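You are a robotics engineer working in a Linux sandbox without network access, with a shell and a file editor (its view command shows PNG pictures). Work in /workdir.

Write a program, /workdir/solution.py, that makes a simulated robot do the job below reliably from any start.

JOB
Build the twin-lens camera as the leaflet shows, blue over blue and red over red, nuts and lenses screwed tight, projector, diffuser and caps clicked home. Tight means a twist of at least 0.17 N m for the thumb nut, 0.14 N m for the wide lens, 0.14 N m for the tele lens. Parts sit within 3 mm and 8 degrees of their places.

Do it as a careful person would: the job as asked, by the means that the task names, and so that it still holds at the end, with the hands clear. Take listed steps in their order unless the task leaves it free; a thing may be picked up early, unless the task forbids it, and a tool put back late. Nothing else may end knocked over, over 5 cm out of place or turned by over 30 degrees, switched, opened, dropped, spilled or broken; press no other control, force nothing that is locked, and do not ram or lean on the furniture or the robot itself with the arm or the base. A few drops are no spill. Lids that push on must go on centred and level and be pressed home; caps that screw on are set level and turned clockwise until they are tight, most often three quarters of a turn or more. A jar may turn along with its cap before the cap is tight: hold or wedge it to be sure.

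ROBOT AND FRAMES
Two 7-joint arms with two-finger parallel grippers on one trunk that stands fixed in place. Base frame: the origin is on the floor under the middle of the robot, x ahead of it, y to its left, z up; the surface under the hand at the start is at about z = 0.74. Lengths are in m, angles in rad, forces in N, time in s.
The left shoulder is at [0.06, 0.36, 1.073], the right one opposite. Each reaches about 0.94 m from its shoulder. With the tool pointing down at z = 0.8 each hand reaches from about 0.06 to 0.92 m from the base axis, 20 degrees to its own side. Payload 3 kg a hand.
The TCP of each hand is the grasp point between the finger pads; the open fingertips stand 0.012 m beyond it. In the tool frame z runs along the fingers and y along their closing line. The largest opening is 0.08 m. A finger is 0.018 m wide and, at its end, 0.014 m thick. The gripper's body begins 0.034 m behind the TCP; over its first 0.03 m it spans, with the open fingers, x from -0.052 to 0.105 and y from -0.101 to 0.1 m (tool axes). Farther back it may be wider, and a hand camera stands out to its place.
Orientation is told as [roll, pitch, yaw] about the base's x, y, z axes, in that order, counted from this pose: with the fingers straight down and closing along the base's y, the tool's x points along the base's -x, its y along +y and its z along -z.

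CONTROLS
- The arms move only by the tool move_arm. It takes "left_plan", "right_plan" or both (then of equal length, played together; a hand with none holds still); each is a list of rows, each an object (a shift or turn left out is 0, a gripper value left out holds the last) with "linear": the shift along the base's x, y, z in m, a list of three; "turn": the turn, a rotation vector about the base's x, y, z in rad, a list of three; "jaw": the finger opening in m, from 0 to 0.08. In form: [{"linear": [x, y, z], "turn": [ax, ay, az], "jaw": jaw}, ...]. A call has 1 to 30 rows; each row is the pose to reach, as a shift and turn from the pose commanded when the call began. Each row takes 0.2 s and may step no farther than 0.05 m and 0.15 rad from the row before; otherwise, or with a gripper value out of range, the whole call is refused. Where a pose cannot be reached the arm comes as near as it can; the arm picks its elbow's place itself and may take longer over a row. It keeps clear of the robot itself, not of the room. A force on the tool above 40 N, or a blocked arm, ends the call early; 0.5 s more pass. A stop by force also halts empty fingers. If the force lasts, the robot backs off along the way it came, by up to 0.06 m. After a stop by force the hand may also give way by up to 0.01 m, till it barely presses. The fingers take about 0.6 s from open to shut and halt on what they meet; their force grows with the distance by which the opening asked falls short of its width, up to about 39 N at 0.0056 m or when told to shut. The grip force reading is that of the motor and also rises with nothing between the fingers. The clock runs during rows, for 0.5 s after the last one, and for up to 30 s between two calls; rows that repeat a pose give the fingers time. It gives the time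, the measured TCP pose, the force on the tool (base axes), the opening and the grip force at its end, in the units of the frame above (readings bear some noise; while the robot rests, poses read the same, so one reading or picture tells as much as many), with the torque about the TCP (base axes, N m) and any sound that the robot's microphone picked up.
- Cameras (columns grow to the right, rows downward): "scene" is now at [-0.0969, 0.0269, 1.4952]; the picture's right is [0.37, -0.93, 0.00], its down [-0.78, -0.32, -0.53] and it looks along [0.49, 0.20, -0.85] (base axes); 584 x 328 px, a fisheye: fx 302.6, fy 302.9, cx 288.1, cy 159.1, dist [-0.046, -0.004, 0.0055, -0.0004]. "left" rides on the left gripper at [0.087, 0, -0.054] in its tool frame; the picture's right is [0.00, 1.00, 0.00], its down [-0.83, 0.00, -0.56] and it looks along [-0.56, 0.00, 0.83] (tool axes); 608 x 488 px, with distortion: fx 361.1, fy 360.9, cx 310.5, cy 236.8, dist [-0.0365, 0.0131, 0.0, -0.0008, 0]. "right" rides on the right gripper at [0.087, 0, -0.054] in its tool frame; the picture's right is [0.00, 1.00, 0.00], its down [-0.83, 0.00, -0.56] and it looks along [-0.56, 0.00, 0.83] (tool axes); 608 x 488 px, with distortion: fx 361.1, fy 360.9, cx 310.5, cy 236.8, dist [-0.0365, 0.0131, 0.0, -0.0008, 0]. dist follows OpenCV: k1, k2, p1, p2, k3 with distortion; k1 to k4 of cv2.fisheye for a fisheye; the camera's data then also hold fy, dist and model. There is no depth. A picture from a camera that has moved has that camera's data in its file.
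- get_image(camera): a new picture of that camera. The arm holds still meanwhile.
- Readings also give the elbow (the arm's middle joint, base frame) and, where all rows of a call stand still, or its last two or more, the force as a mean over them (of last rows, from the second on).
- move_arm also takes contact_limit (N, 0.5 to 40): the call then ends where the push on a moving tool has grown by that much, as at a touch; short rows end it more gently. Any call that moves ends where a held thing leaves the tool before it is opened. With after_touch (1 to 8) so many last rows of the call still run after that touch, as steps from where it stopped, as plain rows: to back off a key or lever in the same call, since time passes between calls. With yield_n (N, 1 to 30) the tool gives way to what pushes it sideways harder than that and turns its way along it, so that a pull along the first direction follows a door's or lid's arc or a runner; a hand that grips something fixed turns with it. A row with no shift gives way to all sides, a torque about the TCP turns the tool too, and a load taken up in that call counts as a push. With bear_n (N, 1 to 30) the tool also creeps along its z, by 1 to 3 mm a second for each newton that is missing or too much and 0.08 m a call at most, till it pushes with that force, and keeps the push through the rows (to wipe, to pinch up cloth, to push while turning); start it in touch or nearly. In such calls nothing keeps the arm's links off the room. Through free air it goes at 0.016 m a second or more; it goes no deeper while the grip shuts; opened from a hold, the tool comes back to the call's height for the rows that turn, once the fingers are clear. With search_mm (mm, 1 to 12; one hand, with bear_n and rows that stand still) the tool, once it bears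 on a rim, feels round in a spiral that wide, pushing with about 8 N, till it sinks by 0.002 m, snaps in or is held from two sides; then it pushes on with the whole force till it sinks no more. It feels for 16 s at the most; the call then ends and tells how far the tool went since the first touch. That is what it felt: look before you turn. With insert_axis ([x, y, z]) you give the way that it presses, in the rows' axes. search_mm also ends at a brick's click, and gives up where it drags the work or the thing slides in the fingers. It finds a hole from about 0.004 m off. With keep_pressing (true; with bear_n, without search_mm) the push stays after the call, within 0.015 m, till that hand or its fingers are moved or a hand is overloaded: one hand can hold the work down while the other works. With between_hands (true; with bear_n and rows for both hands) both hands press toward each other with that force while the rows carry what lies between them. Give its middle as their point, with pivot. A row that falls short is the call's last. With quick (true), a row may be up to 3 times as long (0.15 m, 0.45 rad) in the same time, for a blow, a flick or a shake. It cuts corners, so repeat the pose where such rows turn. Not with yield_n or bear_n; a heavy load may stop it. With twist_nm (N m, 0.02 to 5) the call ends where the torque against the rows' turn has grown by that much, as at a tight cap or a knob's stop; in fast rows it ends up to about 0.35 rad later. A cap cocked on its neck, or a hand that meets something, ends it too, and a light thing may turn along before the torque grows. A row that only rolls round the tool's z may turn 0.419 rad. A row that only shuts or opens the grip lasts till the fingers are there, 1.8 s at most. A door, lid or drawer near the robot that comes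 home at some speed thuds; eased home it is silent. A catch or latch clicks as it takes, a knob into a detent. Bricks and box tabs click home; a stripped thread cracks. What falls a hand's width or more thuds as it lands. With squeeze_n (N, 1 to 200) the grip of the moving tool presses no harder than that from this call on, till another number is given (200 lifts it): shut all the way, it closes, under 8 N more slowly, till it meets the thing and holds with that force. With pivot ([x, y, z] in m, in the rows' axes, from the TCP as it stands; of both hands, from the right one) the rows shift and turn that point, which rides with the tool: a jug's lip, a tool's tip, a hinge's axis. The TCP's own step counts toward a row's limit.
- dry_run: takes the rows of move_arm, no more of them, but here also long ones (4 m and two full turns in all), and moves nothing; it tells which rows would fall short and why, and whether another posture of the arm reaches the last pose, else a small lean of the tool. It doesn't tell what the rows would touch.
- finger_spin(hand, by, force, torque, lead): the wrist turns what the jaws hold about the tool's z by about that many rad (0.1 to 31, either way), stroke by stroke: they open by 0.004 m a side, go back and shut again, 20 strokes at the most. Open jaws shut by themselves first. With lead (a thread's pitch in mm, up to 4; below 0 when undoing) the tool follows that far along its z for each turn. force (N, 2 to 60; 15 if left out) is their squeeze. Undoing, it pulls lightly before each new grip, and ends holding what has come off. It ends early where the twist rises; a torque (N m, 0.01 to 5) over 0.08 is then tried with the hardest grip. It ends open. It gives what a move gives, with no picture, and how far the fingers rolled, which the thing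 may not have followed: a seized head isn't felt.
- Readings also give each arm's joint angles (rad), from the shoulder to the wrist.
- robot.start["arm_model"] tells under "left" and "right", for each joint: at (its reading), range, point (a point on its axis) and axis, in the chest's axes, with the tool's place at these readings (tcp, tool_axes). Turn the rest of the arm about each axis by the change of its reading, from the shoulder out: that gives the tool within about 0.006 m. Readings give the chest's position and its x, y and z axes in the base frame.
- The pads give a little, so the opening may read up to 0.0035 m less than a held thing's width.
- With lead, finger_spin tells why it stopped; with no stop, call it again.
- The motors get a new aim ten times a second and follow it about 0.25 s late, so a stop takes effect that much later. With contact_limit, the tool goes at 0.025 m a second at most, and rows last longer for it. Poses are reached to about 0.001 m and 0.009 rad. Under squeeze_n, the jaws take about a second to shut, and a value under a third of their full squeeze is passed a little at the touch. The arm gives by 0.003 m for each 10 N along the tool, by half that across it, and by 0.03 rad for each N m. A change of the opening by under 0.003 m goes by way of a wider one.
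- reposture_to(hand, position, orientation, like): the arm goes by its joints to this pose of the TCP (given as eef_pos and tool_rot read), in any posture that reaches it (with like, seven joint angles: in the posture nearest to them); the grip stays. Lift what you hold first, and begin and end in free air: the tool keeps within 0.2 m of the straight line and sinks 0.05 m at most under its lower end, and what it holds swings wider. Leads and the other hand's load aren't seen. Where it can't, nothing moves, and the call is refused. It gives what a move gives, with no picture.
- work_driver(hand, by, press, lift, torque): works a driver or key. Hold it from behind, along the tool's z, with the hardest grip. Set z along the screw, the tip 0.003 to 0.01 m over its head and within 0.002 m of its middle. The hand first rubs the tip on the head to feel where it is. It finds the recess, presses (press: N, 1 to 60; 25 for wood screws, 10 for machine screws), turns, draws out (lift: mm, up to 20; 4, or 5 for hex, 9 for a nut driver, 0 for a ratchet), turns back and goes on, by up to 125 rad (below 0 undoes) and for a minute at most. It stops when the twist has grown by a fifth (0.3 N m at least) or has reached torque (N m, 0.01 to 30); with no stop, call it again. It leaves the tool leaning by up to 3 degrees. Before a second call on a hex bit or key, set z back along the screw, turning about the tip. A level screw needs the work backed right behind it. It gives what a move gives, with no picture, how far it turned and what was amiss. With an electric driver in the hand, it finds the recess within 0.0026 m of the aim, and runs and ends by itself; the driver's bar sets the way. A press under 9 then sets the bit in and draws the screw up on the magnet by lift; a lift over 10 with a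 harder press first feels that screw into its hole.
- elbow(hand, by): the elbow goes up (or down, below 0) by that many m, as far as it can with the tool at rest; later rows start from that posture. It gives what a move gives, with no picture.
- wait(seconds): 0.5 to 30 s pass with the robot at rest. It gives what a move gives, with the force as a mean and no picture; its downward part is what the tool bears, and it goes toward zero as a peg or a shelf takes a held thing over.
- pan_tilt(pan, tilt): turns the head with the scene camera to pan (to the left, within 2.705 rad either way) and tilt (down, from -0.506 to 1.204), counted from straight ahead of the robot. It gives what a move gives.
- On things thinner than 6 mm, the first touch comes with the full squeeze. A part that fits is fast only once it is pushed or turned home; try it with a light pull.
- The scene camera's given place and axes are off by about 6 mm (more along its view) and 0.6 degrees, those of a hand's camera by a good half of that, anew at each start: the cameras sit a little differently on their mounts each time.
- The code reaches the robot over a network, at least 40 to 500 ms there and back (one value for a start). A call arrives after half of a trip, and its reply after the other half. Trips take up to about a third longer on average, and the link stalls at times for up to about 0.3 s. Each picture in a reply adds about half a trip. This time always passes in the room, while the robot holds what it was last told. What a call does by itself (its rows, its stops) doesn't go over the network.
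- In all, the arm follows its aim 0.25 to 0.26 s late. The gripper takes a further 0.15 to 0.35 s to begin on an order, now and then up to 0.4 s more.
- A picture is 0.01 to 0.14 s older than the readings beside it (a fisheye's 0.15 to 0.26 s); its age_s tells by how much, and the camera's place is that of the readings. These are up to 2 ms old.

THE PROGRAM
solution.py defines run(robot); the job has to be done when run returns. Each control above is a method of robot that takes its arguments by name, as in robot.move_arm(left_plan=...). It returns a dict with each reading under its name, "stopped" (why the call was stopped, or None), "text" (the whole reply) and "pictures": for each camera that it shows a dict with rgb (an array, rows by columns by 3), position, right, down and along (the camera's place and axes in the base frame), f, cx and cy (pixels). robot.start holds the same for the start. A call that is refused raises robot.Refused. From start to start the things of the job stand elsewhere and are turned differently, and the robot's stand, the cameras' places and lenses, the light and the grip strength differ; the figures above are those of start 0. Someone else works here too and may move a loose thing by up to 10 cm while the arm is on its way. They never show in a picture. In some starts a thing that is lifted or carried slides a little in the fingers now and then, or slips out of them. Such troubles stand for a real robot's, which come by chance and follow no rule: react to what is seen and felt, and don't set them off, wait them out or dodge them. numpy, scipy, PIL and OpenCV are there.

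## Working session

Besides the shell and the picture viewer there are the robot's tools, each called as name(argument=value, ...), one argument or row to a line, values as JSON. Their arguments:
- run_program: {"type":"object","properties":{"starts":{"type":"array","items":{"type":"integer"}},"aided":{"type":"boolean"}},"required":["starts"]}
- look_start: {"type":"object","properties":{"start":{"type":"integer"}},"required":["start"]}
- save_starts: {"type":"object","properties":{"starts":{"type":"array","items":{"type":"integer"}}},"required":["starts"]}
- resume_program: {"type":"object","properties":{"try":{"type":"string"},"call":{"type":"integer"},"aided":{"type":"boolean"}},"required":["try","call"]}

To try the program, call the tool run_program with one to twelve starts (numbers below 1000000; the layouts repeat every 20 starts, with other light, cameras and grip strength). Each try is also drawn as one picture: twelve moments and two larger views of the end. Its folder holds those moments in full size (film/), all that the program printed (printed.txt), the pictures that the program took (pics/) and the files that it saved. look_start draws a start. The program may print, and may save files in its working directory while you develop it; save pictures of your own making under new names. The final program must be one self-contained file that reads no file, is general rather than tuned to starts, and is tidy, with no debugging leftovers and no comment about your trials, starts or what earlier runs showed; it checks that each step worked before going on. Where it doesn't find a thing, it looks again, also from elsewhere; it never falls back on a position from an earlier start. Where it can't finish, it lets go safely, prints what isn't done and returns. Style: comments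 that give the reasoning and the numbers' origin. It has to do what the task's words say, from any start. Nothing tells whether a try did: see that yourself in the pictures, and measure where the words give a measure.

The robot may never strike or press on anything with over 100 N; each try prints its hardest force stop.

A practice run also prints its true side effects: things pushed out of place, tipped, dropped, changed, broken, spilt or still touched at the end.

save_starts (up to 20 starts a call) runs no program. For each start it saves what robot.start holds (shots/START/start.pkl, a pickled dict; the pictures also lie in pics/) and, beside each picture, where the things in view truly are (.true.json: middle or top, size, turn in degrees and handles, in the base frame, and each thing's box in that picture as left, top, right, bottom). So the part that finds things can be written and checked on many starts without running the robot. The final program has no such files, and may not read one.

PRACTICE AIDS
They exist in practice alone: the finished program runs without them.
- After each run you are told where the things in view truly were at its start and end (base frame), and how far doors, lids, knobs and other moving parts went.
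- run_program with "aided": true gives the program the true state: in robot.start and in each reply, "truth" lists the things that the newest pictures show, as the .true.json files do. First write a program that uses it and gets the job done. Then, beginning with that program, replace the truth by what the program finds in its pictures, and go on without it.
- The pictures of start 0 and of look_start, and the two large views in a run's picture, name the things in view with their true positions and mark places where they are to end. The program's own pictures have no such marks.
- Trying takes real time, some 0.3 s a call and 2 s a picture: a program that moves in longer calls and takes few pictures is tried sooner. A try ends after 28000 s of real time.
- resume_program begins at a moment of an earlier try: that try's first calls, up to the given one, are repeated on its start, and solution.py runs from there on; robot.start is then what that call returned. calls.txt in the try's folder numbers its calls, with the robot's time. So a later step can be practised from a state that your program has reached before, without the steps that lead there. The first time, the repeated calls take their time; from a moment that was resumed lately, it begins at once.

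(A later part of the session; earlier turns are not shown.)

run_program(
  starts=[121,122,125,143,150,151,152,153],
  aided=true,
)

```text
start 121: the program ran to its end; ended at 1322 s after 889 calls; force stops 0; side effects: none; picture: runs/032_start121/film.png
truly, at the start (base frame, m): camera base middle [0.57, 0.047, 0.771], turned -92.0 degrees; sensor board middle [0.484, 0.361, 0.747], turned 110.0 degrees; filter cell middle [0.541, 0.241, 0.747], turned 115.0 degrees; light baffle middle [0.406, 0.118, 0.751], turned -29.0 degrees; spacer middle [0.701, 0.043, 0.755], turned -13.0 degrees; sensor board middle [0.443, 0.44, 0.747], turned -153.0 degrees; filter cell middle [0.651, 0.083, 0.747], turned -154.0 degrees; light baffle middle [0.487, 0.108, 0.751], turned -102.0 degrees; spacer middle [0.692, -0.133, 0.755], turned -95.0 degrees; front plate middle [0.696, 0.358, 0.759], turned -77.0 degrees; thumb nut middle [0.374, -0.148, 0.747], turned -164.0 degrees; thumb nut middle [0.627, -0.103, 0.747], turned -30.0 degrees; dot projector middle [0.445, 0.049, 0.753], turned 57.0 degrees; diffuser middle [0.464, -0.101, 0.749], turned -105.0 degrees; wide lens middle [0.601, -0.18, 0.76], turned 128.0 degrees; lens cap middle [0.685, -0.283, 0.746], turned -79.0 degrees
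truly, at the end (base frame, m): camera base middle [0.56, 0.048, 0.771], turned -93.0 degrees; spacer middle [0.556, -0.049, 0.773], turned -151.0 degrees; front plate middle [0.56, 0.048, 0.793], turned -93.0 degrees; thumb nut middle [0.556, -0.049, 0.801], turned -31.0 degrees; diffuser middle [0.56, 0.048, 0.798], turned -87.0 degrees; wide lens middle [0.562, 0.097, 0.814], turned -59.0 degrees; lens cap middle [0.562, 0.097, 0.831], turned -17.0 degrees; tele lens middle [0.557, -0.002, 0.824], turned 21.0 degrees; lens cap middle [0.557, -0.002, 0.851], turned -140.0 degrees; plate rest middle [0.696, 0.358, 0.747], turned -77.0 degrees
 ] -0.017 0.76 0.95 T[ 0.   1.4 -0.1]yaw-0
[810 1197s]   confirm tele [0.5 0.5 0. ] 0.0 0.84 0.94 T[-0.3 -0.  -0.1] T[ 0.2  0.4 -0.1]
[810 1197s] == blue cap -50
[810 1197s]   shift right blue cap 0 [ 0.   0.  52.5] 45.6 [0. 0. 1.]
[814 1209s]   pick blue cap [0.1 0.3 0. ] 0.99 T[0.1 0.5 0.1]
[817 1211s]   pick blue cap [-0.1  0.1  0. ] 0.99 T[0.2 0.4 0.1]
[825 1219s]   pick blue cap [0.3 0.3 0. ] 0.99 T[-0.1 -1.   0.1]
[825 1219s]   held [-1.1  0.2 14.7] 0.0455 T[-0.1 -1.   0.1]
[826 1220s]   set down right blue cap [ 543.5 -187.   754.8] [ 0.   0.  64.8] 0.0 True
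[835 1239s]   pick blue cap [ 0.1 -0.3  0. ] 1.0 T[-0.6 -0.3  0.1]
[838 1241s]   pick blue cap [-0.1  0.1  0. ] 0.99 T[-0.5 -0.3  0.1]
[843 1247s]   pick blue cap [-0.1 -0.9  0. ] 1.0 T[0.6 0.5 0.1]
[843 1247s]   held [-0.7  0.1 14.3] 0.0453 T[0.6 0.5 0.1]
[849 1258s]   grip [ 0. -0. -0.] [ 0.  -0.8  0. ] 0.92 1.0 T[-0.1  0.3  0.5] T[-0.1  0.2  0.5]
[849 1258s]   work [0.1 0.5 0. ] -0.0021 0.73 0.98 T[-0.1  0.9 -0.1]yaw-0
[849 1258s]   host [ 0.1 -0.1  0. ] 0.0 0.3
[853 1263s]   aim T[-0.1  0.4 -0.2] T[-0.1  0.9 -0.1]yaw-0
[854 1265s]   touch 7.9  T[-0.1 -0.3 -0.3]
[855 1272s]   STOP stopped in row 2 (left hand): it sank and bears again, or is held from two sides; the commanded pose is now the measured one [562.3  97.6 839.8   0.1   0.2 -72.9]
[855 1272s]   search 1.0  T[-0.5 -0.   0.6]
[857 1275s]   press 14 0.0 heard: snap T[-0.3 -0.4 -0.4]
[861 1279s]   work [-0.2 -0.9  0. ] 0.0005 0.74 0.88 T[ 0.1  0.8 -0.1]yaw-0
[861 1279s]   confirm blue cap [-0.1  0.4  0. ] 0.0 0.99 1.0 T[-0.2  0.2  0.6] T[-0.2  0.6  0.6]
[861 1279s] == red cap 50
[865 1286s]   pick red cap [-0.3  1.1  0. ] 1.0 T[-0.3 -0.1  0.1]
[868 1288s]   pick red cap [ 0.1 -0.2  0. ] 1.0 T[-0.4  0.1  0.1]
[873 1294s]   pick red cap [-0.2  0.2  0. ] 1.0 T[-0.2 -0.1  0.1]
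[873 1294s]   held [ 0.5  0.1 14.6] 0.0361 T[-0.2 -0.1  0.1]
[878 1303s]   grip [-0.1 -0.   0.1] [ 0.  -1.2  0. ] 0.94 0.99 T[-0.4 -0.4 -0.2]tilt1 T[-0.4 -0.4 -0.1]tilt1
[878 1303s]   work [ 0.5 -0.5  0. ] 0.0003 0.8 0.94 T[-0.4  1.3 -0.1]yaw-0
[878 1303s]   host [-0.2 -0.1  0. ] 0.0 0.84
[881 1307s]   aim T[-0.4 -0.2 -0.3] T[-0.4  1.3 -0.1]yaw-0
[882 1309s]   touch 1.0  T[-0.4 -0.1  0.7]
[884 1312s]   press 14 -0.0 heard: snap T[-0.3  0.4 -0.3]
[888 1316s]   work [0.1 0.9 0. ] 0.0019 0.81 0.97 T[-0.5  0.4 -0.1]yaw-0
[888 1316s]   confirm red cap [-0.2 -0.   0. ] 0.0 0.99 0.99 T[-0.5  0.1  0.6] T[-0.7  0.   0.6]
The camera is built.
[889 1322s] real time 1515 cpu 104

start 122: the program ran to its end; ended at 1394 s after 979 calls; force stops 0; side effects: none; picture: runs/032_start122/film.png
truly, at the start (base frame, m): camera base middle [0.484, 0.246, 0.771], turned -105.0 degrees; sensor board middle [0.443, 0.43, 0.747], turned 73.0 degrees; filter cell middle [0.599, 0.23, 0.747], turned 171.0 degrees; light baffle middle [0.336, 0.528, 0.751], turned 57.0 degrees; sensor board middle [0.412, 0.071, 0.747], turned 9.0 degrees; filter cell middle [0.467, 0.547, 0.747], turned 57.0 degrees; light baffle middle [0.506, 0.63, 0.751], turned -47.0 degrees; spacer middle [0.654, 0.106, 0.755], turned 145.0 degrees; front plate middle [0.614, 0.527, 0.759], turned -71.0 degrees; thumb nut middle [0.655, 0.215, 0.747], turned -151.0 degrees; thumb nut middle [0.498, 0.053, 0.747], turned 60.0 degrees; dot projector middle [0.385, -0.051, 0.753], turned -178.0 degrees; diffuser middle [0.664, -0.052, 0.749], turned 13.0 degrees; wide lens middle [0.498, -0.111, 0.76], turned 101.0 degrees; lens cap middle [0.322, -0.098, 0.746], turned 119.0 degrees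; tele lens middle [0.349, 0.065, 0.77], turned -7.0 degrees
truly, at the end (base frame, m): camera base middle [0.479, 0.242, 0.771], turned -107.0 degrees; sensor board middle [0.493, 0.289, 0.769], turned 73.0 degrees; light baffle middle [0.494, 0.289, 0.775], turned -12.0 degrees; sensor board middle [0.464, 0.195, 0.769], turned 72.0 degrees; light baffle middle [0.465, 0.194, 0.775], turned -119.0 degrees; front plate middle [0.479, 0.243, 0.793], turned -107.0 degrees; thumb nut middle [0.508, 0.335, 0.801], turned 134.0 degrees; thumb nut middle [0.449, 0.148, 0.801], turned -159.0 degrees; diffuser middle [0.479, 0.243, 0.798], turned -35.0 degrees; wide lens middle [0.494, 0.29, 0.814], turned -155.0 degrees; lens cap middle [0.494, 0.29, 0.831], turned 170.0 degrees; tele lens middle [0.464, 0.195, 0.824], turned 154.0 degrees; lens cap middle [0.464, 0.195, 0.851], turned 113.0 degrees; plate rest middle [0.614, 0.527, 0.747], turned -71.0 degrees; leaflet middle [0.82, 0.223, 0.873], turned -91.0 degrees
74s]   unwind left 0.48 -> 0.176 [ 0.1  0.  -0.2 -2.  -2.   2. ]
[898 1276s]   pick blue cap [-0.4  0.4  0. ] 1.0 T[ 0.2 -0.3  0.1]
[901 1278s]   pick blue cap [-0.2 -0.4  0. ] 0.98 T[0.4 0.2 0.1]
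[912 1290s]   pick blue cap [-0.4  0.6  0. ] 0.98 T[-0.2 -0.4  0.1]
[912 1290s]   held [ 1.   0.  13.9] 0.0456 T[-0.2 -0.4  0.1]
[919 1302s]   grip [ 0.1 -0.  -0.1] [-0.  -0.2  0. ] 0.96 1.0 T[ 0.6 -0.4  0.4] T[ 0.7 -0.5  0.3]
[919 1302s]   work [-0.6  0.1  0. ] 0.0019 0.73 0.93 T[ 0.6  0.1 -0.1]yaw0
[919 1302s]   host [ 0.3 -0.5  0. ] 0.0 0.53
[920 1305s]   aim T[ 0.8 -0.3  0.4] T[ 0.6  0.1 -0.1]yaw0
[921 1308s]   touch 1.4  T[-0.  -0.3  0.2]
[923 1311s]   press 14 0.0 heard: snap T[ 0.2 -0.7  0.6]
[927 1315s]   work [-0.  -0.1  0. ] -0.0 0.76 0.9 T[ 0.7  0.2 -0.1]yaw0
[927 1315s]   confirm blue cap [-0.3  0.   0. ] 0.0 0.99 1.0 T[ 0.4 -0.9  0.6] T[ 0.1 -0.9  0.6]
[927 1315s] == red cap 50
[927 1315s]   shift right red cap 0 [ 0.   0.  67.5] 36.6 [0. 0. 1.]
[931 1324s]   pick red cap [ 0.8 -1.   0. ] 0.96 T[-0.6  0.3  0.1]
[934 1327s]   pick red cap [ 0.1 -0.   0. ] 0.97 T[-0.7  0.3  0.1]
[944 1336s]   pick red cap [ 0.3 -0.   0. ] 0.92 T[0.  0.4 0.1]
[944 1336s]   held [-0.3 -0.2 13.9] 0.0362 T[0.  0.4 0.1]
[945 1338s]   set down right red cap [639.9 -82.3 754. ] [ 0.   0.  70.6] 0.0 True
[953 1353s]   pick red cap [-0.2  1.   0. ] 0.99 T[ 0.2 -0.6  0.1]
[956 1356s]   pick red cap [ 0.2 -0.1  0. ] 0.99 T[ 0.  -0.5  0.1]
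[963 1363s]   pick red cap [0.2 0.1 0. ] 0.99 T[-0.2 -0.6  0.1]
[963 1363s]   held [-0.   0.  13.4] 0.0365 T[-0.2 -0.6  0.1]
[968 1373s]   grip [ 0.2  0.  -0.2] [-0.  -0.6  0. ] 0.98 0.98 T[ 0.7 -0.9 -0.3]tilt1 T[ 0.8 -1.1 -0.5]tilt1
[968 1373s]   work [0. 0. 0.] -0.0005 0.82 0.92 T[ 0.7  0.2 -0.1]yaw0
[968 1373s]   host [ 0.5 -0.6  0. ] 0.0 0.91
[970 1376s]   aim T[-0.1  0.   0.6] T[ 0.7  0.2 -0.1]yaw0
[971 1378s]   touch 7.6  T[ 0.5 -0.3  0.1]tilt3
[972 1383s]   STOP stopped in row 2 (left hand): it sank and bears again, or is held from two sides; the commanded pose is now the measured one [464.  195.2 857.8  -0.4  -0.3 -61.7]
[972 1383s]   search -0.1 heard: snap T[ 0.  -0.2  0.8]tilt2
[976 1386s]   work [-0.1  0.2  0. ] 0.0001 0.88 0.92 T[ 0.7 -0.1 -0.1]yaw0
[976 1386s]   confirm red cap [-0.6  1.   0. ] 0.0 0.99 0.99 T[ 0.3 -0.8  0.6] T[-0.3  0.2  0.6]
[978 1392s]   unwind left -0.4 -> -0.394 [-0.3 -0.2 -0.2  2.   2.   3. ]
[979 1394s]   unwind left -0.39 -> -0.394 [0. 0. 0. 0. 0. 0.]
The camera is built.
[979 1394s] real time 1569 cpu 104

start 125: the program ran to its end; ended at 1693 s after 1184 calls; force stops 0; side effects: none; picture: runs/032_start125/film.png
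truly, at the start (base frame, m): camera base middle [0.533, 0.24, 0.771], turned -172.0 degrees; sensor board middle [0.628, 0.372, 0.747], turned -64.0 degrees; filter cell middle [0.453, 0.48, 0.747], turned 35.0 degrees; light baffle middle [0.447, 0.381, 0.751], turned -33.0 degrees; spacer middle [0.573, 0.043, 0.755], turned -165.0 degrees; sensor board middle [0.592, 0.12, 0.747], turned -105.0 degrees; filter cell middle [0.512, 0.631, 0.747], turned -33.0 degrees; light baffle middle [0.54, 0.565, 0.751], turned -65.0 degrees; spacer middle [0.618, -0.173, 0.755], turned 72.0 degrees; front plate middle [0.64, 0.535, 0.759], turned -73.0 degrees; dot projector middle [0.631, 0.042, 0.753], turned -142.0 degrees; wide lens middle [0.553, 0.37, 0.76], turned -84.0 degrees; lens cap middle [0.689, 0.034, 0.746], turned 6.0 degrees; tele lens middle [0.747, 0.206, 0.77], turned -122.0 degrees; lens cap middle [0.467, 0.138, 0.746], turned -14.0 degrees; plate rest middle [0.64, 0.535, 0.747], turned -73.0 degrees
truly, at the end (base frame, m): camera base middle [0.53, 0.24, 0.771], turned -174.0 degrees; sensor board middle [0.48, 0.235, 0.769], turned 6.0 degrees; light baffle middle [0.579, 0.246, 0.775], turned 26.0 degrees; spacer middle [0.627, 0.25, 0.773], turned -108.0 degrees; sensor board middle [0.579, 0.246, 0.769], turned 6.0 degrees; light baffle middle [0.481, 0.235, 0.775], turned -178.0 degrees; spacer middle [0.432, 0.23, 0.773], turned 147.0 degrees; front plate middle [0.529, 0.24, 0.793], turned -175.0 degrees; thumb nut middle [0.627, 0.25, 0.801], turned 138.0 degrees; thumb nut middle [0.432, 0.23, 0.801], turned 72.0 degrees; dot projector middle [0.53, 0.24, 0.773], turned 100.0 degrees; diffuser middle [0.529, 0.24, 0.798], turned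 32.0 degrees; wide lens middle [0.579, 0.245, 0.814], turned 35.0 degrees; lens cap middle [0.579, 0.245, 0.831], turned 34.0 degrees; tele lens middle [0.479, 0.235, 0.824], turned 22.0 degrees; lens cap middle [0.479, 0.235, 0.851], turned -150.0 degrees
work [-0.2  0.3  0. ] -0.0069 0.69 0.83 T[-0.2  0.5 -0.1]yaw1
[1107 1571s]   confirm tele [-0.2  0.9  0. ] 0.0 0.93 0.94 T[-0.2 -1.  -0.1] T[-0.4 -0.1 -0.1]
[1107 1571s] == blue cap -50
[1111 1581s]   pick blue cap [-0.8  2.2  0. ] 1.0 T[-0.5  0.4  0.1]
[1114 1583s]   pick blue cap [-0.1 -0.1  0. ] 1.0 T[-0.3  0.4  0.1]
[1124 1593s]   pick blue cap [ 0.3 -0.   0. ] 1.0 T[0.3 0.5 0.1]
[1124 1593s]   held [-0.5  0.2 14.9] 0.0452 T[0.3 0.5 0.1]
[1129 1601s]   grip [-0.  -0.  -0.1] [-0.  -0.7 -0. ] 0.88 1.0 T[-0.6  0.7  0.2] T[-0.6  0.7  0.1]
[1129 1601s]   work [-0.2  0.3  0. ] -0.0001 0.72 0.92 T[ 0.1  0.2 -0.1]yaw1
[1129 1601s]   host [ 0.4 -0.9  0. ] 0.0 0.77
[1129 1601s]   aim T[-0.6  0.7  0.2] T[ 0.1  0.2 -0.1]yaw1
[1130 1605s]   touch 7.6  T[0.2 0.5 0.1]
[1131 1608s]   STOP stopped in row 2 (left hand): it sank and bears again, or is held from two sides; the commanded pose is now the measured one [578.9 244.6 839.2   0.3   0.1 -46. ]
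[1131 1608s]   search -0.2 heard: snap T[-0.3  0.7  0.9]tilt1
[1135 1612s]   work [-0.2  0.   0. ] 0.0007 0.78 0.89 T[ 0.3  0.1 -0.1]yaw1
[1135 1612s]   confirm blue cap [-0.4  0.4  0. ] 0.0 0.94 1.0 T[0.1 0.3 0.6] T[-0.3  0.7  0.6]
[1135 1612s] == red cap 50
[1135 1612s]   shift right red cap 0 [ 0.  -8.6 90. ] 36.6 [-8.6  0.   1. ]
[1139 1624s]   pick red cap [-0.1  0.4  0. ] 0.94 T[-0.6  0.7  0.1]
[1142 1626s]   pick red cap [-0.3  0.2  0. ] 0.92 T[-0.3  0.5  0.1]
[1147 1632s]   pick red cap [-0.5  1.1  0. ] 0.51 T[ 0.2 -0.6  0.1]
[1147 1632s]   held [ 1.5 -0.2 16.5] 0.0365 T[ 0.2 -0.6  0.1]
[1148 1634s]   set down right red cap [512.  109.  756.6] [ 0.  -8.6 91.1] 0.01 True
[1157 1654s]   pick red cap [-0.3 -0.9  0. ] 0.99 T[0.1 0.2 0.1]
[1160 1657s]   pick red cap [-0.  -0.2  0. ] 0.98 T[0.1 0.4 0.1]
[1166 1663s]   pick red cap [0.  0.5 0. ] 0.94 T[ 0.1 -0.1  0.1]
[1166 1663s]   held [-0.7  0.1 14.7] 0.0363 T[ 0.1 -0.1  0.1]
[1172 1674s]   grip [ 0.2 -0.  -0.2] [-0.  -0.4  0. ] 0.93 0.98 T[0.2 0.5 0.4] T[0.3 0.3 0.2]
[1172 1674s]   work [ 0.5 -0.4  0. ] -0.0007 0.71 0.88 T[-0.3  0.5 -0.1]yaw1
[1172 1674s]   host [ 0.  -0.1  0. ] 0.0 0.41
[1176 1680s]   aim T[ 0.2  0.5 -0.1] T[-0.3  0.5 -0.1]yaw1
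[1177 1682s]   touch 1.3  T[-0.  -0.1  0.4]
[1179 1685s]   press 14 0.1 heard: snap T[-0.5 -0.5 -0.4]
[1183 1688s]   work [0.1 0.1 0. ] -0.0003 0.74 0.9 T[-0.3  0.4 -0.1]yaw1
[1183 1688s]   confirm red cap [ 0.3 -0.6  0. ] 0.0 0.96 1.0 T[-0.7 -0.5  0.6] T[-0.4 -1.1  0.6]
The camera is built.
[1184 1693s] real time 1963 cpu 167

start 143: the program ran to its end; ended at 1667 s after 1032 calls; force stops 0; side effects: none; picture: runs/032_start143/film.png
truly, at the start (base frame, m): camera base middle [0.595, 0.089, 0.771], turned -86.0 degrees; sensor board middle [0.444, 0.315, 0.747], turned -51.0 degrees; light baffle middle [0.445, 0.127, 0.751], turned 73.0 degrees; sensor board middle [0.495, -0.018, 0.747], turned -79.0 degrees; light baffle middle [0.552, 0.395, 0.751], turned -67.0 degrees; spacer middle [0.753, -0.15, 0.755], turned -162.0 degrees; front plate middle [0.656, 0.335, 0.759], turned -84.0 degrees; thumb nut middle [0.515, -0.336, 0.747], turned -165.0 degrees; thumb nut middle [0.642, -0.067, 0.747], turned 121.0 degrees; dot projector middle [0.581, -0.377, 0.753], turned -16.0 degrees; diffuser middle [0.653, -0.121, 0.749], turned 164.0 degrees; wide lens middle [0.802, -0.316, 0.76], turned 61.0 degrees; lens cap middle [0.523, -0.159, 0.746], turned 171.0 degrees; tele lens middle [0.401, -0.195, 0.77], turned 162.0 degrees; lens cap middle [0.393, 0.193, 0.746], turned -19.0 degrees; leaflet middle [0.886, 0.14, 0.873], turned -85.0 degrees
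truly, at the end (base frame, m): camera base middle [0.591, 0.088, 0.771], turned -87.0 degrees; spacer middle [0.597, -0.009, 0.773], turned -155.0 degrees; front plate middle [0.592, 0.089, 0.793], turned -87.0 degrees; thumb nut middle [0.597, -0.01, 0.801], turned 25.0 degrees; diffuser middle [0.592, 0.089, 0.798], turned -138.0 degrees; wide lens middle [0.589, 0.138, 0.814], turned -71.0 degrees; lens cap middle [0.589, 0.138, 0.831], turned -167.0 degrees; tele lens middle [0.594, 0.039, 0.824], turned -25.0 degrees; lens cap middle [0.594, 0.039, 0.851], turned -26.0 degrees; plate rest middle [0.656, 0.335, 0.747], turned -84.0 degrees
-0.6  -0.5 106. ]
[933 1502s]   stroke 10.3 True -0.01 [ -1.1  -0.4 106.6]
[939 1514s]   stroke 15.5 True -0.03 [ -0.6   1.  104.8]
[947 1529s]   stroke 20.7 True -0.02 [  0.5  -0.5 104.5]
[955 1543s]   stroke 25.0 False 0.03 [ -1.2  -0.1 103.1]
[970 1562s]   tighten -0.003 0.217 [0.14, 0.13, 0.22, 0.19, 0.23] 
[970 1562s]   stroke 25.2 False 0.23 [ -0.7  -0.4 102. ]
[974 1566s]   work [-0.3  0.6  0. ] -0.0118 0.76 0.9 T[-0.  -0.5 -0.1]yaw-0
[974 1566s]   confirm tele [0.6 0.5 0. ] 0.0 0.9 0.95 T[-0.5 -0.2 -0.1] T[ 0.2  0.4 -0.1]
[974 1566s] == blue cap -50
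[976 1576s]   unwind left 0.38 -> 0.066 [-0.1 -0.4 -0.2  0.   2.   1. ]
[979 1578s]   pick blue cap [0.3 0.3 0. ] 1.0 T[ 0.4 -0.6  0.1]
[982 1581s]   pick blue cap [-0.  -0.4  0. ] 1.0 T[ 0.5 -0.2  0.1]
[988 1589s]   pick blue cap [-0.4 -0.3  0. ] 1.0 T[-0.2  0.   0.1]
[988 1589s]   held [-0.5 -0.2 14.3] 0.0451 T[-0.2  0.   0.1]
[994 1601s]   grip [ 0.1 -0.  -0.1] [-0.  -0.5 -0. ] 0.91 0.99 T[0.2 0.2 0.1] T[0.3 0.1 0. ]
[994 1601s]   work [-0.  -0.2  0. ] -0.0005 0.8 0.96 T[ 0.  -0.3 -0.1]yaw-0
[994 1601s]   host [ 0.2 -1.   0. ] 0.0 0.76
[998 1608s]   aim T[-0.3  0.3  0. ] T[ 0.  -0.3 -0.1]yaw-0
[999 1610s]   touch 1.1  T[0.2 0.7 0.6]
[1001 1613s]   press 14 -0.1 heard: snap T[-0.2 -0.1 -0.2]
[1005 1618s]   work [-0.1  0.1  0. ] -0.0015 0.8 0.9 T[ 0.1 -0.4 -0.1]yaw-0
[1005 1618s]   confirm blue cap [-0.5  0.4  0. ] 0.0 0.98 1.0 T[0.4 0.4 0.6] T[-0.1  0.9  0.6]
[1005 1618s] == red cap 50
[1009 1625s]   pick red cap [0.2 0.2 0. ] 0.99 T[0.1 0.3 0.1]
[1012 1628s]   pick red cap [-0.  -0.4  0. ] 1.0 T[0.1 0.7 0.1]
[1019 1636s]   pick red cap [-0.1 -0.   0. ] 1.0 T[0.2 0.8 0.1]
[1019 1636s]   held [ 0.2 -0.2 14.6] 0.0364 T[0.2 0.8 0.1]
[1024 1646s]   grip [ 0.   0.  -0.1] [-0.  -0.8  0. ] 0.96 0.99 T[0.1 0.5 0.4] T[0.1 0.4 0.4]
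[1024 1646s]   work [ 0.  -0.3  0. ] 0.0022 0.78 0.98 T[ 0.1 -0.1 -0.1]yaw-0
[1024 1646s]   host [-0.4 -1.1  0. ] 0.0 0.91
[1025 1649s]   aim T[-0.1  0.6  0.6] T[ 0.1 -0.1 -0.1]yaw-0
[1026 1651s]   touch 7.4  T[0.1 0.5 0.2]
[1027 1657s]   STOP stopped in row 2 (left hand): it sank and bears again, or is held from two sides; the commanded pose is now the measured one [595.9  38.1 859.6  -0.5   0.1 -81.8]
[1027 1657s]   search 0.5 heard: snap T[0.2 0.7 0.1]tilt1
[1031 1662s]   work [0.5 0.2 0. ] 0.0006 0.9 0.97 T[-0.4 -0.3 -0.1]yaw-0
[1031 1662s]   confirm red cap [-0.3  0.9  0. ] 0.0 1.0 0.99 T[-0.1  0.2  0.6] T[-0.4  1.1  0.6]
The camera is built.
[1032 1667s] real time 1854 cpu 118

start 150: the program ran to its end; ended at 1552 s after 1075 calls; force stops 0; side effects: none; picture: runs/032_start150/film.png
truly, at the start (base frame, m): camera base middle [0.665, 0.17, 0.771], turned -90.0 degrees; sensor board middle [0.769, 0.268, 0.747], turned 89.0 degrees; filter cell middle [0.756, 0.168, 0.747], turned -123.0 degrees; light baffle middle [0.55, 0.167, 0.751], turned 67.0 degrees; spacer middle [0.81, 0.2, 0.755], turned 54.0 degrees; sensor board middle [0.506, 0.529, 0.747], turned -60.0 degrees; filter cell middle [0.569, 0.296, 0.747], turned 3.0 degrees; light baffle middle [0.792, 0.507, 0.751], turned 50.0 degrees; spacer middle [0.671, -0.011, 0.755], turned -55.0 degrees; front plate middle [0.679, 0.425, 0.759], turned -76.0 degrees; thumb nut middle [0.771, -0.06, 0.747], turned -39.0 degrees; thumb nut middle [0.77, 0.089, 0.747], turned 127.0 degrees; dot projector middle [0.599, 0.021, 0.753], turned 8.0 degrees; diffuser middle [0.794, -0.192, 0.749], turned 24.0 degrees; wide lens middle [0.535, -0.128, 0.76], turned 95.0 degrees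; lens cap middle [0.483, 0.173, 0.746], turned -8.0 degrees
truly, at the end (base frame, m): camera base middle [0.659, 0.167, 0.771], turned -94.0 degrees; spacer middle [0.651, 0.069, 0.773], turned -75.0 degrees; front plate middle [0.659, 0.166, 0.793], turned -94.0 degrees; thumb nut middle [0.652, 0.069, 0.801], turned 55.0 degrees; diffuser middle [0.659, 0.166, 0.798], turned -2.0 degrees; wide lens middle [0.663, 0.216, 0.814], turned -94.0 degrees; lens cap middle [0.663, 0.216, 0.831], turned 1.0 degrees; tele lens middle [0.655, 0.116, 0.824], turned -18.0 degrees; lens cap middle [0.655, 0.116, 0.851], turned -52.0 degrees; plate rest middle [0.679, 0.425, 0.747], turned -76.0 degrees
 True -0.02 [ -0.4   0.  106.5]
[976 1404s]   stroke 10.5 True -0.01 [ -0.2   0.2 105.4]
[984 1419s]   stroke 15.8 True 0.02 [ -0.4  -0.1 105.2]
[992 1432s]   stroke 21.1 True -0.01 [ -1.1  -0.1 105.2]
[998 1443s]   stroke 25.0 False 0.04 [ -1.1   0.1 104.1]
[1010 1457s]   tighten 0.003 0.217 [0.22, 0.21, 0.21, 0.24] 
[1010 1457s]   stroke 25.1 False 0.24 [ -0.5  -0.2 103.1]
[1014 1461s]   work [-0.8 -0.8  0. ] -0.0134 0.73 0.95 T[ 0.3  0.5 -0.1]yaw0
[1014 1461s]   confirm tele [0.4 0.1 0. ] 0.0 0.79 0.91 T[ 0.1 -0.5 -0.1] T[ 0.5 -0.3 -0.1]
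[1014 1461s] == blue cap -50
[1018 1471s]   pick blue cap [0.3 0.9 0. ] 1.0 T[ 0.6 -0.1  0.1]
[1021 1473s]   pick blue cap [ 0.1 -0.2  0. ] 1.0 T[0.4 0.  0.1]
[1028 1481s]   pick blue cap [ 0.2 -0.   0. ] 1.0 T[0.2 0.  0.1]
[1028 1481s]   held [-0.3  0.1 14.1] 0.0455 T[0.2 0.  0.1]
[1033 1490s]   grip [-0.1 -0.   0.1] [ 0.  -0.3  0. ] 1.0 0.99 T[0.5 0.1 0.5] T[0.4 0.1 0.6]
[1033 1490s]   work [0.2 0.4 0. ] 0.0029 0.76 0.98 T[ 0.   0.  -0.1]yaw0
[1033 1490s]   host [ 0.1 -0.4  0. ] 0.0 0.45
[1037 1496s]   aim T[ 0.7 -0.3 -0.3] T[ 0.   0.  -0.1]yaw0
[1038 1497s]   touch 8.1  T[ 0.1 -0.1 -0.5]
[1039 1500s]   STOP stopped in row 2 (left hand): it sank and bears again, or is held from two sides; the commanded pose is now the measured one [662.4 216.8 839.6   0.1  -0.2 -58.4]
[1039 1500s]   search 1.0  T[ 0.4 -0.5  0.6]
[1041 1503s]   press 14 0.0 heard: snap T[ 0.4 -0.  -0.4]
[1045 1507s]   work [-0.   0.1  0. ] -0.0015 0.75 0.95 T[ 0.1 -0.  -0.1]yaw0
[1045 1507s]   confirm blue cap [-0.3 -0.8  0. ] 0.0 1.0 0.99 T[ 0.5 -0.2  0.6] T[ 0.2 -1.   0.6]
[1045 1507s] == red cap 50
[1049 1514s]   pick red cap [0.4 0.7 0. ] 0.99 T[-0.1 -0.6  0.1]
[1052 1516s]   pick red cap [-0.2 -0.1  0. ] 0.98 T[ 0.1 -0.5  0.1]
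[1060 1525s]   pick red cap [-0.  -0.6  0. ] 0.94 T[0.1 0.1 0.1]
[1060 1525s]   held [-0.2  0.2 14.6] 0.0365 T[0.1 0.1 0.1]
[1065 1534s]   grip [ 0.4  0.  -0.3] [ 0.  -0.7 -0. ] 0.98 0.99 T[0.  0.1 0.3] T[ 0.2 -0.3  0. ]
[1065 1534s]   work [-0.  -0.3  0. ] -0.0034 0.78 0.97 T[ 0.1  0.3 -0.1]yaw0
[1065 1534s]   host [ 0.3 -0.9  0. ] 0.0 0.91
[1067 1538s]   aim T[0.3 0.4 0.8] T[ 0.1  0.3 -0.1]yaw0
[1068 1540s]   touch 0.8  T[-0.2  0.9  0.8]
[1070 1543s]   press 14 -0.6 heard: snap T[-0.1 -0.   0.2]
[1074 1547s]   work [-0.  -0.2  0. ] -0.0006 0.93 0.97 T[ 0.1  0.5 -0.1]yaw0
[1074 1547s]   confirm red cap [-0.3  0.8  0. ] 0.0 1.0 0.99 T[ 0.1 -0.3  0.6] T[-0.2  0.4  0.6]
The camera is built.
[1075 1552s] real time 1846 cpu 134

start 151: the program ran to its end; ended at 1356 s after 860 calls; force stops 0; side effects: none; picture: runs/032_start151/film.png
truly, at the start (base frame, m): camera base middle [0.457, 0.176, 0.771], turned 80.0 degrees; sensor board middle [0.359, 0.385, 0.747], turned -41.0 degrees; light baffle middle [0.444, 0.442, 0.751], turned 16.0 degrees; spacer middle [0.57, 0.195, 0.755], turned -10.0 degrees; sensor board middle [0.349, 0.154, 0.747], turned -73.0 degrees; filter cell middle [0.423, 0.391, 0.747], turned 2.0 degrees; light baffle middle [0.359, 0.313, 0.751], turned -159.0 degrees; spacer middle [0.595, 0.02, 0.755], turned 144.0 degrees; front plate middle [0.561, 0.433, 0.759], turned -87.0 degrees; thumb nut middle [0.553, 0.097, 0.747], turned -123.0 degrees; thumb nut middle [0.553, -0.188, 0.747], turned 111.0 degrees; dot projector middle [0.339, -0.277, 0.753], turned 170.0 degrees; diffuser middle [0.709, -0.241, 0.749], turned 167.0 degrees; wide lens middle [0.325, 0.017, 0.76], turned -58.0 degrees; lens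 cap middle [0.432, -0.03, 0.746], turned -101.0 degrees; tele lens middle [0.461, -0.178, 0.77], turned 30.0 degrees
truly, at the end (base frame, m): camera base middle [0.454, 0.174, 0.771], turned 80.0 degrees; front plate middle [0.454, 0.173, 0.793], turned 80.0 degrees; thumb nut middle [0.436, 0.077, 0.801], turned 78.0 degrees; thumb nut middle [0.472, 0.27, 0.801], turned -159.0 degrees; diffuser middle [0.454, 0.173, 0.798], turned 139.0 degrees; wide lens middle [0.445, 0.124, 0.814], turned 109.0 degrees; lens cap middle [0.445, 0.124, 0.831], turned -127.0 degrees; tele lens middle [0.463, 0.223, 0.824], turned -158.0 degrees; lens cap middle [0.463, 0.223, 0.851], turned 85.0 degrees; plate rest middle [0.561, 0.433, 0.747], turned -87.0 degrees; leaflet middle [0.774, 0.218, 0.873], turned -90.0 degrees; highlighter middle [0.885, -0.34, 0.749], turned -65.0 degrees
757 1196s]   stroke 5.0 True -0.02 [ -0.7  -0.4 105.6]
[762 1207s]   stroke 10.2 True 0.02 [ -0.3  -0.4 105.9]
[768 1218s]   stroke 15.4 True 0.0 [ -0.4  -0.5 105.5]
[772 1228s]   stroke 20.6 True 0.02 [ -0.4  -0.5 104.8]
[780 1241s]   stroke 24.9 False 0.0 [  0.   -0.3 102.6]
[793 1257s]   tighten 0.003 0.303 [0.23, 0.2, 0.49] 
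[793 1257s]   stroke 25.1 False 0.49 [ -0.1   0.2 102.9]
[797 1260s]   work [-0.3 -0.4  0. ] 0.0041 0.95 0.96 T[-0.4  0.1 -0.1]yaw0
[797 1260s]   confirm tele [0.2 1.2 0. ] 0.0 0.92 0.93 T[-0.1 -1.  -0.1] T[ 0.1  0.2 -0.1]
[797 1260s] == blue cap -50
[801 1269s]   pick blue cap [-0.5  0.7  0. ] 1.0 T[ 0.5 -0.5  0.1]
[804 1272s]   pick blue cap [0.3 0.1 0. ] 1.0 T[ 0.2 -0.6  0.1]
[808 1277s]   pick blue cap [ 0.5 -0.4  0. ] 1.0 T[-0.3  0.8  0.1]
[808 1277s]   held [-0.4  0.1 14.9] 0.0454 T[-0.3  0.8  0.1]
[813 1285s]   grip [ 0.2  0.  -0.3] [-0.  -0.4 -0. ] 0.95 0.99 T[0.3 0.3 0.2] T[ 0.3  0.1 -0.1]
[813 1285s]   work [0.3 0.1 0. ] 0.0011 0.74 0.97 T[-0.7  0.  -0.1]yaw0
[813 1285s]   host [ 0.2 -0.1  0. ] 0.0 0.77
[817 1290s]   aim T[ 0.   0.2 -0.1] T[-0.7  0.  -0.1]yaw0
[818 1291s]   touch 7.3  T[-0.6 -0.2  0.3]
[819 1299s]   STOP stopped in row 2 (left hand): it sank and bears again, or is held from two sides; the commanded pose is now the measured one [445.6 124.1 839.6  -0.3  -0.2 -76.5]
[819 1299s]   search 0.2  T[0.3 0.3 1.5]
[821 1302s]   press 14 -1.1 heard: snap T[-0.5 -0.   0.7]
[825 1307s]   work [-0.4 -0.7  0. ] -0.0027 0.85 0.94 T[-0.2  0.7 -0.1]yaw0
[825 1307s]   confirm blue cap [-0.3  0.4  0. ] 0.0 0.98 1.0 T[-0.4 -0.3  0.6] T[-0.7  0.1  0.6]
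[825 1307s] == red cap 50
[829 1313s]   pick red cap [-0.3  0.4  0. ] 0.99 T[ 0.3 -0.5  0.1]
[832 1315s]   pick red cap [-0.   0.2  0. ] 0.99 T[ 0.3 -0.6  0.1]
[843 1326s]   pick red cap [-0.  -0.2  0. ] 0.99 T[ 0.3 -0.5  0.1]
[843 1326s]   held [-0.1 -0.1 15. ] 0.0365 T[ 0.3 -0.5  0.1]
[848 1336s]   grip [ 0.4 -0.  -0.3] [-0.  -0.3  0. ] 1.0 0.99 T[-0.6 -0.2 -0.3] T[-0.4 -0.5 -0.7]
[848 1336s]   work [0.2 0.7 0. ] 0.0022 0.71 0.93 T[-0.4 -0.  -0.1]yaw0
[848 1336s]   host [-0.  -0.8  0. ] 0.0 0.54
[852 1342s]   aim T[-0.1 -0.4 -0.2] T[-0.4 -0.  -0.1]yaw0
[853 1344s]   touch 1.1  T[-0.  -0.3  0.5]
[855 1347s]   press 14 -0.3 heard: snap T[ 0.   0.2 -0.1]
[859 1351s]   work [-0.3 -0.1  0. ] -0.0011 0.72 0.97 T[-0.1  0.1 -0.1]yaw0
[859 1351s]   confirm red cap [-0.1 -0.   0. ] 0.0 0.97 0.99 T[ 0.2 -0.1  0.6] T[ 0.2 -0.1  0.6]
The camera is built.
[860 1356s] real time 1555 cpu 127

start 152: the program ran to its end; ended at 1523 s after 1018 calls; force stops 0; side effects: none; picture: runs/032_start152/film.png
truly, at the start (base frame, m): camera base middle [0.41, 0.07, 0.771], turned -103.0 degrees; sensor board middle [0.646, 0.105, 0.747], turned 158.0 degrees; filter cell middle [0.583, 0.183, 0.747], turned -171.0 degrees; light baffle middle [0.664, 0.353, 0.751], turned -158.0 degrees; spacer middle [0.565, 0.057, 0.755], turned -22.0 degrees; sensor board middle [0.47, 0.265, 0.747], turned -120.0 degrees; filter cell middle [0.518, 0.202, 0.747], turned 171.0 degrees; light baffle middle [0.474, 0.456, 0.751], turned 137.0 degrees; spacer middle [0.395, -0.109, 0.755], turned 123.0 degrees; front plate middle [0.579, 0.351, 0.759], turned -81.0 degrees; thumb nut middle [0.479, -0.316, 0.747], turned -66.0 degrees; thumb nut middle [0.391, -0.383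, 0.747], turned 71.0 degrees; dot projector middle [0.68, -0.302, 0.753], turned 99.0 degrees; diffuser middle [0.642, 0.014, 0.749], turned -176.0 degrees; wide lens middle [0.568, -0.162, 0.76], turned -99.0 degrees; lens cap middle [0.481, -0.195, 0.746], turned -25.0 degrees
truly, at the end (base frame, m): camera base middle [0.405, 0.073, 0.771], turned -105.0 degrees; spacer middle [0.38, -0.022, 0.773], turned 156.0 degrees; front plate middle [0.405, 0.072, 0.793], turned -105.0 degrees; thumb nut middle [0.431, 0.167, 0.801], turned 72.0 degrees; thumb nut middle [0.38, -0.022, 0.801], turned 162.0 degrees; diffuser middle [0.405, 0.072, 0.798], turned -176.0 degrees; wide lens middle [0.418, 0.12, 0.814], turned 36.0 degrees; lens cap middle [0.418, 0.12, 0.831], turned -6.0 degrees; tele lens middle [0.392, 0.024, 0.824], turned 69.0 degrees; lens cap middle [0.392, 0.024, 0.851], turned -146.0 degrees; plate rest middle [0.579, 0.351, 0.747], turned -81.0 degrees
.89
[904 1351s]   aim T[-0.7 -0.8 -0.1] T[ 0.   0.  -0.1]yaw0
[905 1352s]   touch -0.9  T[-0.5 -0.7 -0.5]
[906 1356s]   stroke 5.1 True 0.0 [ -0.4  -0.1 105.6]
[914 1371s]   stroke 10.3 True 0.01 [ -0.   -1.  105.4]
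[922 1385s]   stroke 15.5 True 0.01 [ -1.8   0.6 105.8]
[927 1396s]   stroke 20.7 True 0.0 [ -0.4   0.5 103.7]
[933 1408s]   stroke 25.0 False -0.01 [ -0.3  -0.1 104.2]
[949 1425s]   tighten 0.017 0.227 [0.12, 0.12, 0.09, 0.15, 0.2, 0.19, 0.16, 0.32] 
[949 1425s]   stroke 25.4 False 0.34 [ -0.4  -0.2 103.3]
[953 1430s]   work [-0.8  0.5  0. ] -0.0122 0.81 0.95 T[-0.2  0.5 -0.1]yaw-0
[953 1430s]   confirm tele [0.7 0.4 0. ] 0.0 0.84 0.94 T[ 0.   0.  -0.1] T[ 0.7  0.4 -0.1]
[953 1430s] == blue cap -50
[955 1438s]   unwind left 0.38 -> 0.086 [-0.3 -0.1  0.4 -1.  -2.   3. ]
[958 1440s]   pick blue cap [0.  1.1 0. ] 1.0 T[ 0.4 -0.1  0.1]
[961 1443s]   pick blue cap [-0.  -0.3  0. ] 1.0 T[0.4 0.2 0.1]
[969 1451s]   pick blue cap [0.4 0.1 0. ] 1.0 T[-0.   0.1  0.1]
[969 1451s]   held [ 0.4 -0.  14.5] 0.0453 T[-0.   0.1  0.1]
[975 1462s]   grip [ 0.3  0.  -0.2] [ 0.  -0.1  0. ] 0.97 1.0 T[-0.2 -0.1 -0. ] T[-0.2 -0.3 -0.3]
[975 1462s]   work [0.4 0.2 0. ] 0.0025 0.77 0.97 T[-0.6  0.3 -0.1]yaw-0
[975 1462s]   host [-0.1 -0.8  0. ] 0.0 0.72
[979 1468s]   aim T[-0.2 -0.3  0.3] T[-0.6  0.3 -0.1]yaw-0
[980 1470s]   touch 1.4  T[0.  0.2 0.2]tilt1
[982 1474s]   press 14 0.1 heard: snap T[ 0.5 -0.2 -0.5]
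[986 1478s]   work [-0.1 -0.3  0. ] -0.001 0.75 0.95 T[-0.5  0.7 -0.1]yaw-0
[986 1478s]   confirm blue cap [-0.3  0.3  0. ] 0.0 0.98 0.99 T[ 0.4 -0.4  0.6] T[ 0.1 -0.1  0.6]
[986 1478s] == red cap 50
[990 1485s]   pick red cap [-0.1  0.7  0. ] 0.99 T[-0.3 -0.3  0.1]
[993 1487s]   pick red cap [-0.   0.1  0. ] 0.99 T[-0.3 -0.4  0.1]
[1004 1498s]   pick red cap [-0.2 -0.2  0. ] 0.99 T[-0.1 -0.2  0.1]
[1004 1498s]   held [-0.4  0.  14.6] 0.0367 T[-0.1 -0.2  0.1]
[1009 1506s]   grip [ 0.1 -0.  -0. ] [-0.  -0.6 -0. ] 0.98 0.99 T[-0.1 -0.1  0. ] T[-0.  -0.2  0. ]
[1009 1506s]   work [-0.1 -0.   0. ] -0.0024 0.81 0.96 T[-0.4  0.7 -0.1]yaw0
[1009 1506s]   host [-0.2 -0.8  0. ] 0.0 0.88
[1010 1509s]   aim T[ 0.1  0.  -0. ] T[-0.4  0.7 -0.1]yaw0
[1011 1511s]   touch 1.0  T[ 0.2 -0.4  0.6]
[1013 1514s]   press 14 0.1 heard: snap T[ 0.3  0.3 -0.5]
[1017 1518s]   work [-0.1  0.1  0. ] -0.0004 0.93 0.97 T[-0.3  0.6 -0.1]yaw0
[1017 1518s]   confirm red cap [-0.2  1.   0. ] 0.0 0.99 0.99 T[ 0.3 -0.1  0.6] T[0.1 0.9 0.6]
The camera is built.
[1018 1523s] real time 1709 cpu 121

start 153: the program ran to its end; ended at 1615 s after 1165 calls; force stops 0; side effects: none; picture: runs/032_start153/film.png
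truly, at the start (base frame, m): camera base middle [0.476, 0.178, 0.771], turned -89.0 degrees; sensor board middle [0.319, 0.337, 0.747], turned 104.0 degrees; light baffle middle [0.392, 0.245, 0.751], turned 67.0 degrees; spacer middle [0.637, 0.054, 0.755], turned -108.0 degrees; sensor board middle [0.587, 0.23, 0.747], turned -70.0 degrees; light baffle middle [0.43, 0.592, 0.751], turned -50.0 degrees; spacer middle [0.604, -0.218, 0.755], turned 133.0 degrees; front plate middle [0.586, 0.464, 0.759], turned -76.0 degrees; thumb nut middle [0.535, -0.006, 0.747], turned 129.0 degrees; thumb nut middle [0.281, -0.03, 0.747], turned -160.0 degrees; dot projector middle [0.421, -0.141, 0.753], turned -82.0 degrees; diffuser middle [0.477, -0.254, 0.749], turned -161.0 degrees; wide lens middle [0.307, 0.212, 0.76], turned 3.0 degrees; lens cap middle [0.342, 0.123, 0.746], turned 52.0 degrees; tele lens middle [0.544, -0.293, 0.77], turned -121.0 degrees; lens cap middle [0.525, -0.067, 0.746], turned -74.0 degrees
truly, at the end (base frame, m): camera base middle [0.471, 0.176, 0.771], turned -91.0 degrees; front plate middle [0.472, 0.176, 0.793], turned -92.0 degrees; thumb nut middle [0.474, 0.274, 0.801], turned -106.0 degrees; thumb nut middle [0.469, 0.078, 0.801], turned -13.0 degrees; diffuser middle [0.472, 0.176, 0.798], turned -155.0 degrees; wide lens middle [0.473, 0.226, 0.814], turned -145.0 degrees; lens cap middle [0.473, 0.226, 0.831], turned 6.0 degrees; tele lens middle [0.47, 0.126, 0.824], turned 49.0 degrees; lens cap middle [0.47, 0.126, 0.851], turned -70.0 degrees; plate rest middle [0.586, 0.464, 0.747], turned -76.0 degrees; leaflet middle [0.784, 0.16, 0.873], turned -95.0 degrees; highlighter middle [0.835, -0.29, 0.749], turned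 -65.0 degrees
 0. ] 0.0006 0.82 0.92 T[ 0.1  0.1 -0.1]yaw0
[1052 1454s]   host [0.1 0.1 0. ] -0.0015 0.88
[1056 1460s]   aim T[-0.1 -0.6  0.3] T[ 0.1  0.1 -0.1]yaw0
[1057 1461s]   touch -1.5  T[-0.5 -0.9  0.1]
[1058 1465s]   stroke 5.2 True -0.06 [ -1.   -0.1 105.1]
[1063 1476s]   stroke 10.5 True -0.01 [ -0.9  -0.4 106. ]
[1070 1488s]   stroke 15.8 True 0.0 [ -1.2   0.2 105.9]
[1075 1499s]   stroke 21.1 True -0.05 [ -0.    0.5 104. ]
[1082 1511s]   stroke 25.0 False -0.06 [ -0.2  -0.2 103.6]
[1097 1527s]   tighten -0.003 0.22 [0.25, 0.2, 0.13, 0.2, 0.32] 
[1097 1527s]   stroke 25.3 False 0.32 [ -0.4  -0.4 103.1]
[1101 1531s]   work [0.2 0.2 0. ] -0.002 0.77 0.92 T[-0.1 -0.1 -0.1]yaw0
[1101 1531s]   confirm tele [ 0.3 -0.   0. ] 0.0 0.82 0.93 T[-0.6 -0.2 -0.1] T[-0.2 -0.2 -0.1]
[1101 1531s] == blue cap -50
[1105 1539s]   pick blue cap [-0.4  0.3  0. ] 1.0 T[0.7 0.4 0.1]
[1108 1541s]   pick blue cap [0.2 0.1 0. ] 1.0 T[0.5 0.3 0.1]
[1118 1550s]   pick blue cap [0.1 0.1 0. ] 1.0 T[0.4 0.2 0.1]
[1118 1550s]   held [-0.3  0.1 14.8] 0.045 T[0.4 0.2 0.1]
[1123 1558s]   grip [ 0.1 -0.  -0.1] [-0.  -0.3 -0. ] 0.98 1.0 T[-0.2  0.3 -0.3] T[-0.1  0.2 -0.3]
[1123 1558s]   work [0.3 0.  0. ] -0.0005 0.81 0.97 T[-0.4 -0.2 -0.1]yaw0
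[1123 1558s]   host [ 0.2 -0.8  0. ] 0.0 0.72
[1127 1564s]   aim T[ 0.  -0.2  0. ] T[-0.4 -0.2 -0.1]yaw0
[1128 1566s]   touch 1.2  T[-0.6 -0.1  0.4]
[1130 1569s]   press 14 -0.4 heard: snap T[-0.2  0.5  0.1]
[1134 1573s]   work [-0.4 -0.1  0. ] -0.0003 0.79 0.95 T[-0.1 -0.  -0.1]yaw0
[1134 1573s]   confirm blue cap [-0.5  0.2  0. ] 0.0 0.96 1.0 T[0.1 0.1 0.6] T[-0.4  0.3  0.6]
[1134 1573s] == red cap 50
[1138 1579s]   pick red cap [0.3 1.  0. ] 0.99 T[ 0.1 -0.4  0.1]
[1141 1581s]   pick red cap [ 0.1 -0.7  0. ] 0.99 T[-0.1  0.3  0.1]
[1149 1589s]   pick red cap [-0.3 -0.1  0. ] 0.99 T[0.3 0.4 0.1]
[1149 1589s]   held [-0.1 -0.1 14.5] 0.0366 T[0.3 0.4 0.1]
[1154 1598s]   grip [ 0.3 -0.  -0.3] [ 0.  -0.5  0. ] 1.0 0.98 T[-0.6  0.2  0.7] T[-0.6 -0.1  0.4]
[1154 1598s]   work [ 0.1 -0.3  0. ] -0.0006 0.84 0.97 T[-0.1  0.3 -0.1]yaw1
[1154 1598s]   host [-0.  -0.8  0. ] 0.0 1.0
[1157 1602s]   aim T[-0.4 -0.2  0.8] T[-0.1  0.3 -0.1]yaw1
[1158 1604s]   touch 1.1  T[0.2 0.3 0.6]
[1160 1607s]   press 14 -0.1 heard: snap T[-0.3  0.7 -0.2]
[1164 1611s]   work [-0.1  0.1  0. ] -0.0001 0.94 0.96 T[-0.1  0.1 -0.1]yaw1
[1164 1611s]   confirm red cap [-0.2  0.9  0. ] 0.0 0.99 0.99 T[-0.2  0.   0.6] T[-0.4  0.9  0.6]
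The camera is built.
[1165 1615s] real time 1935 cpu 169
```

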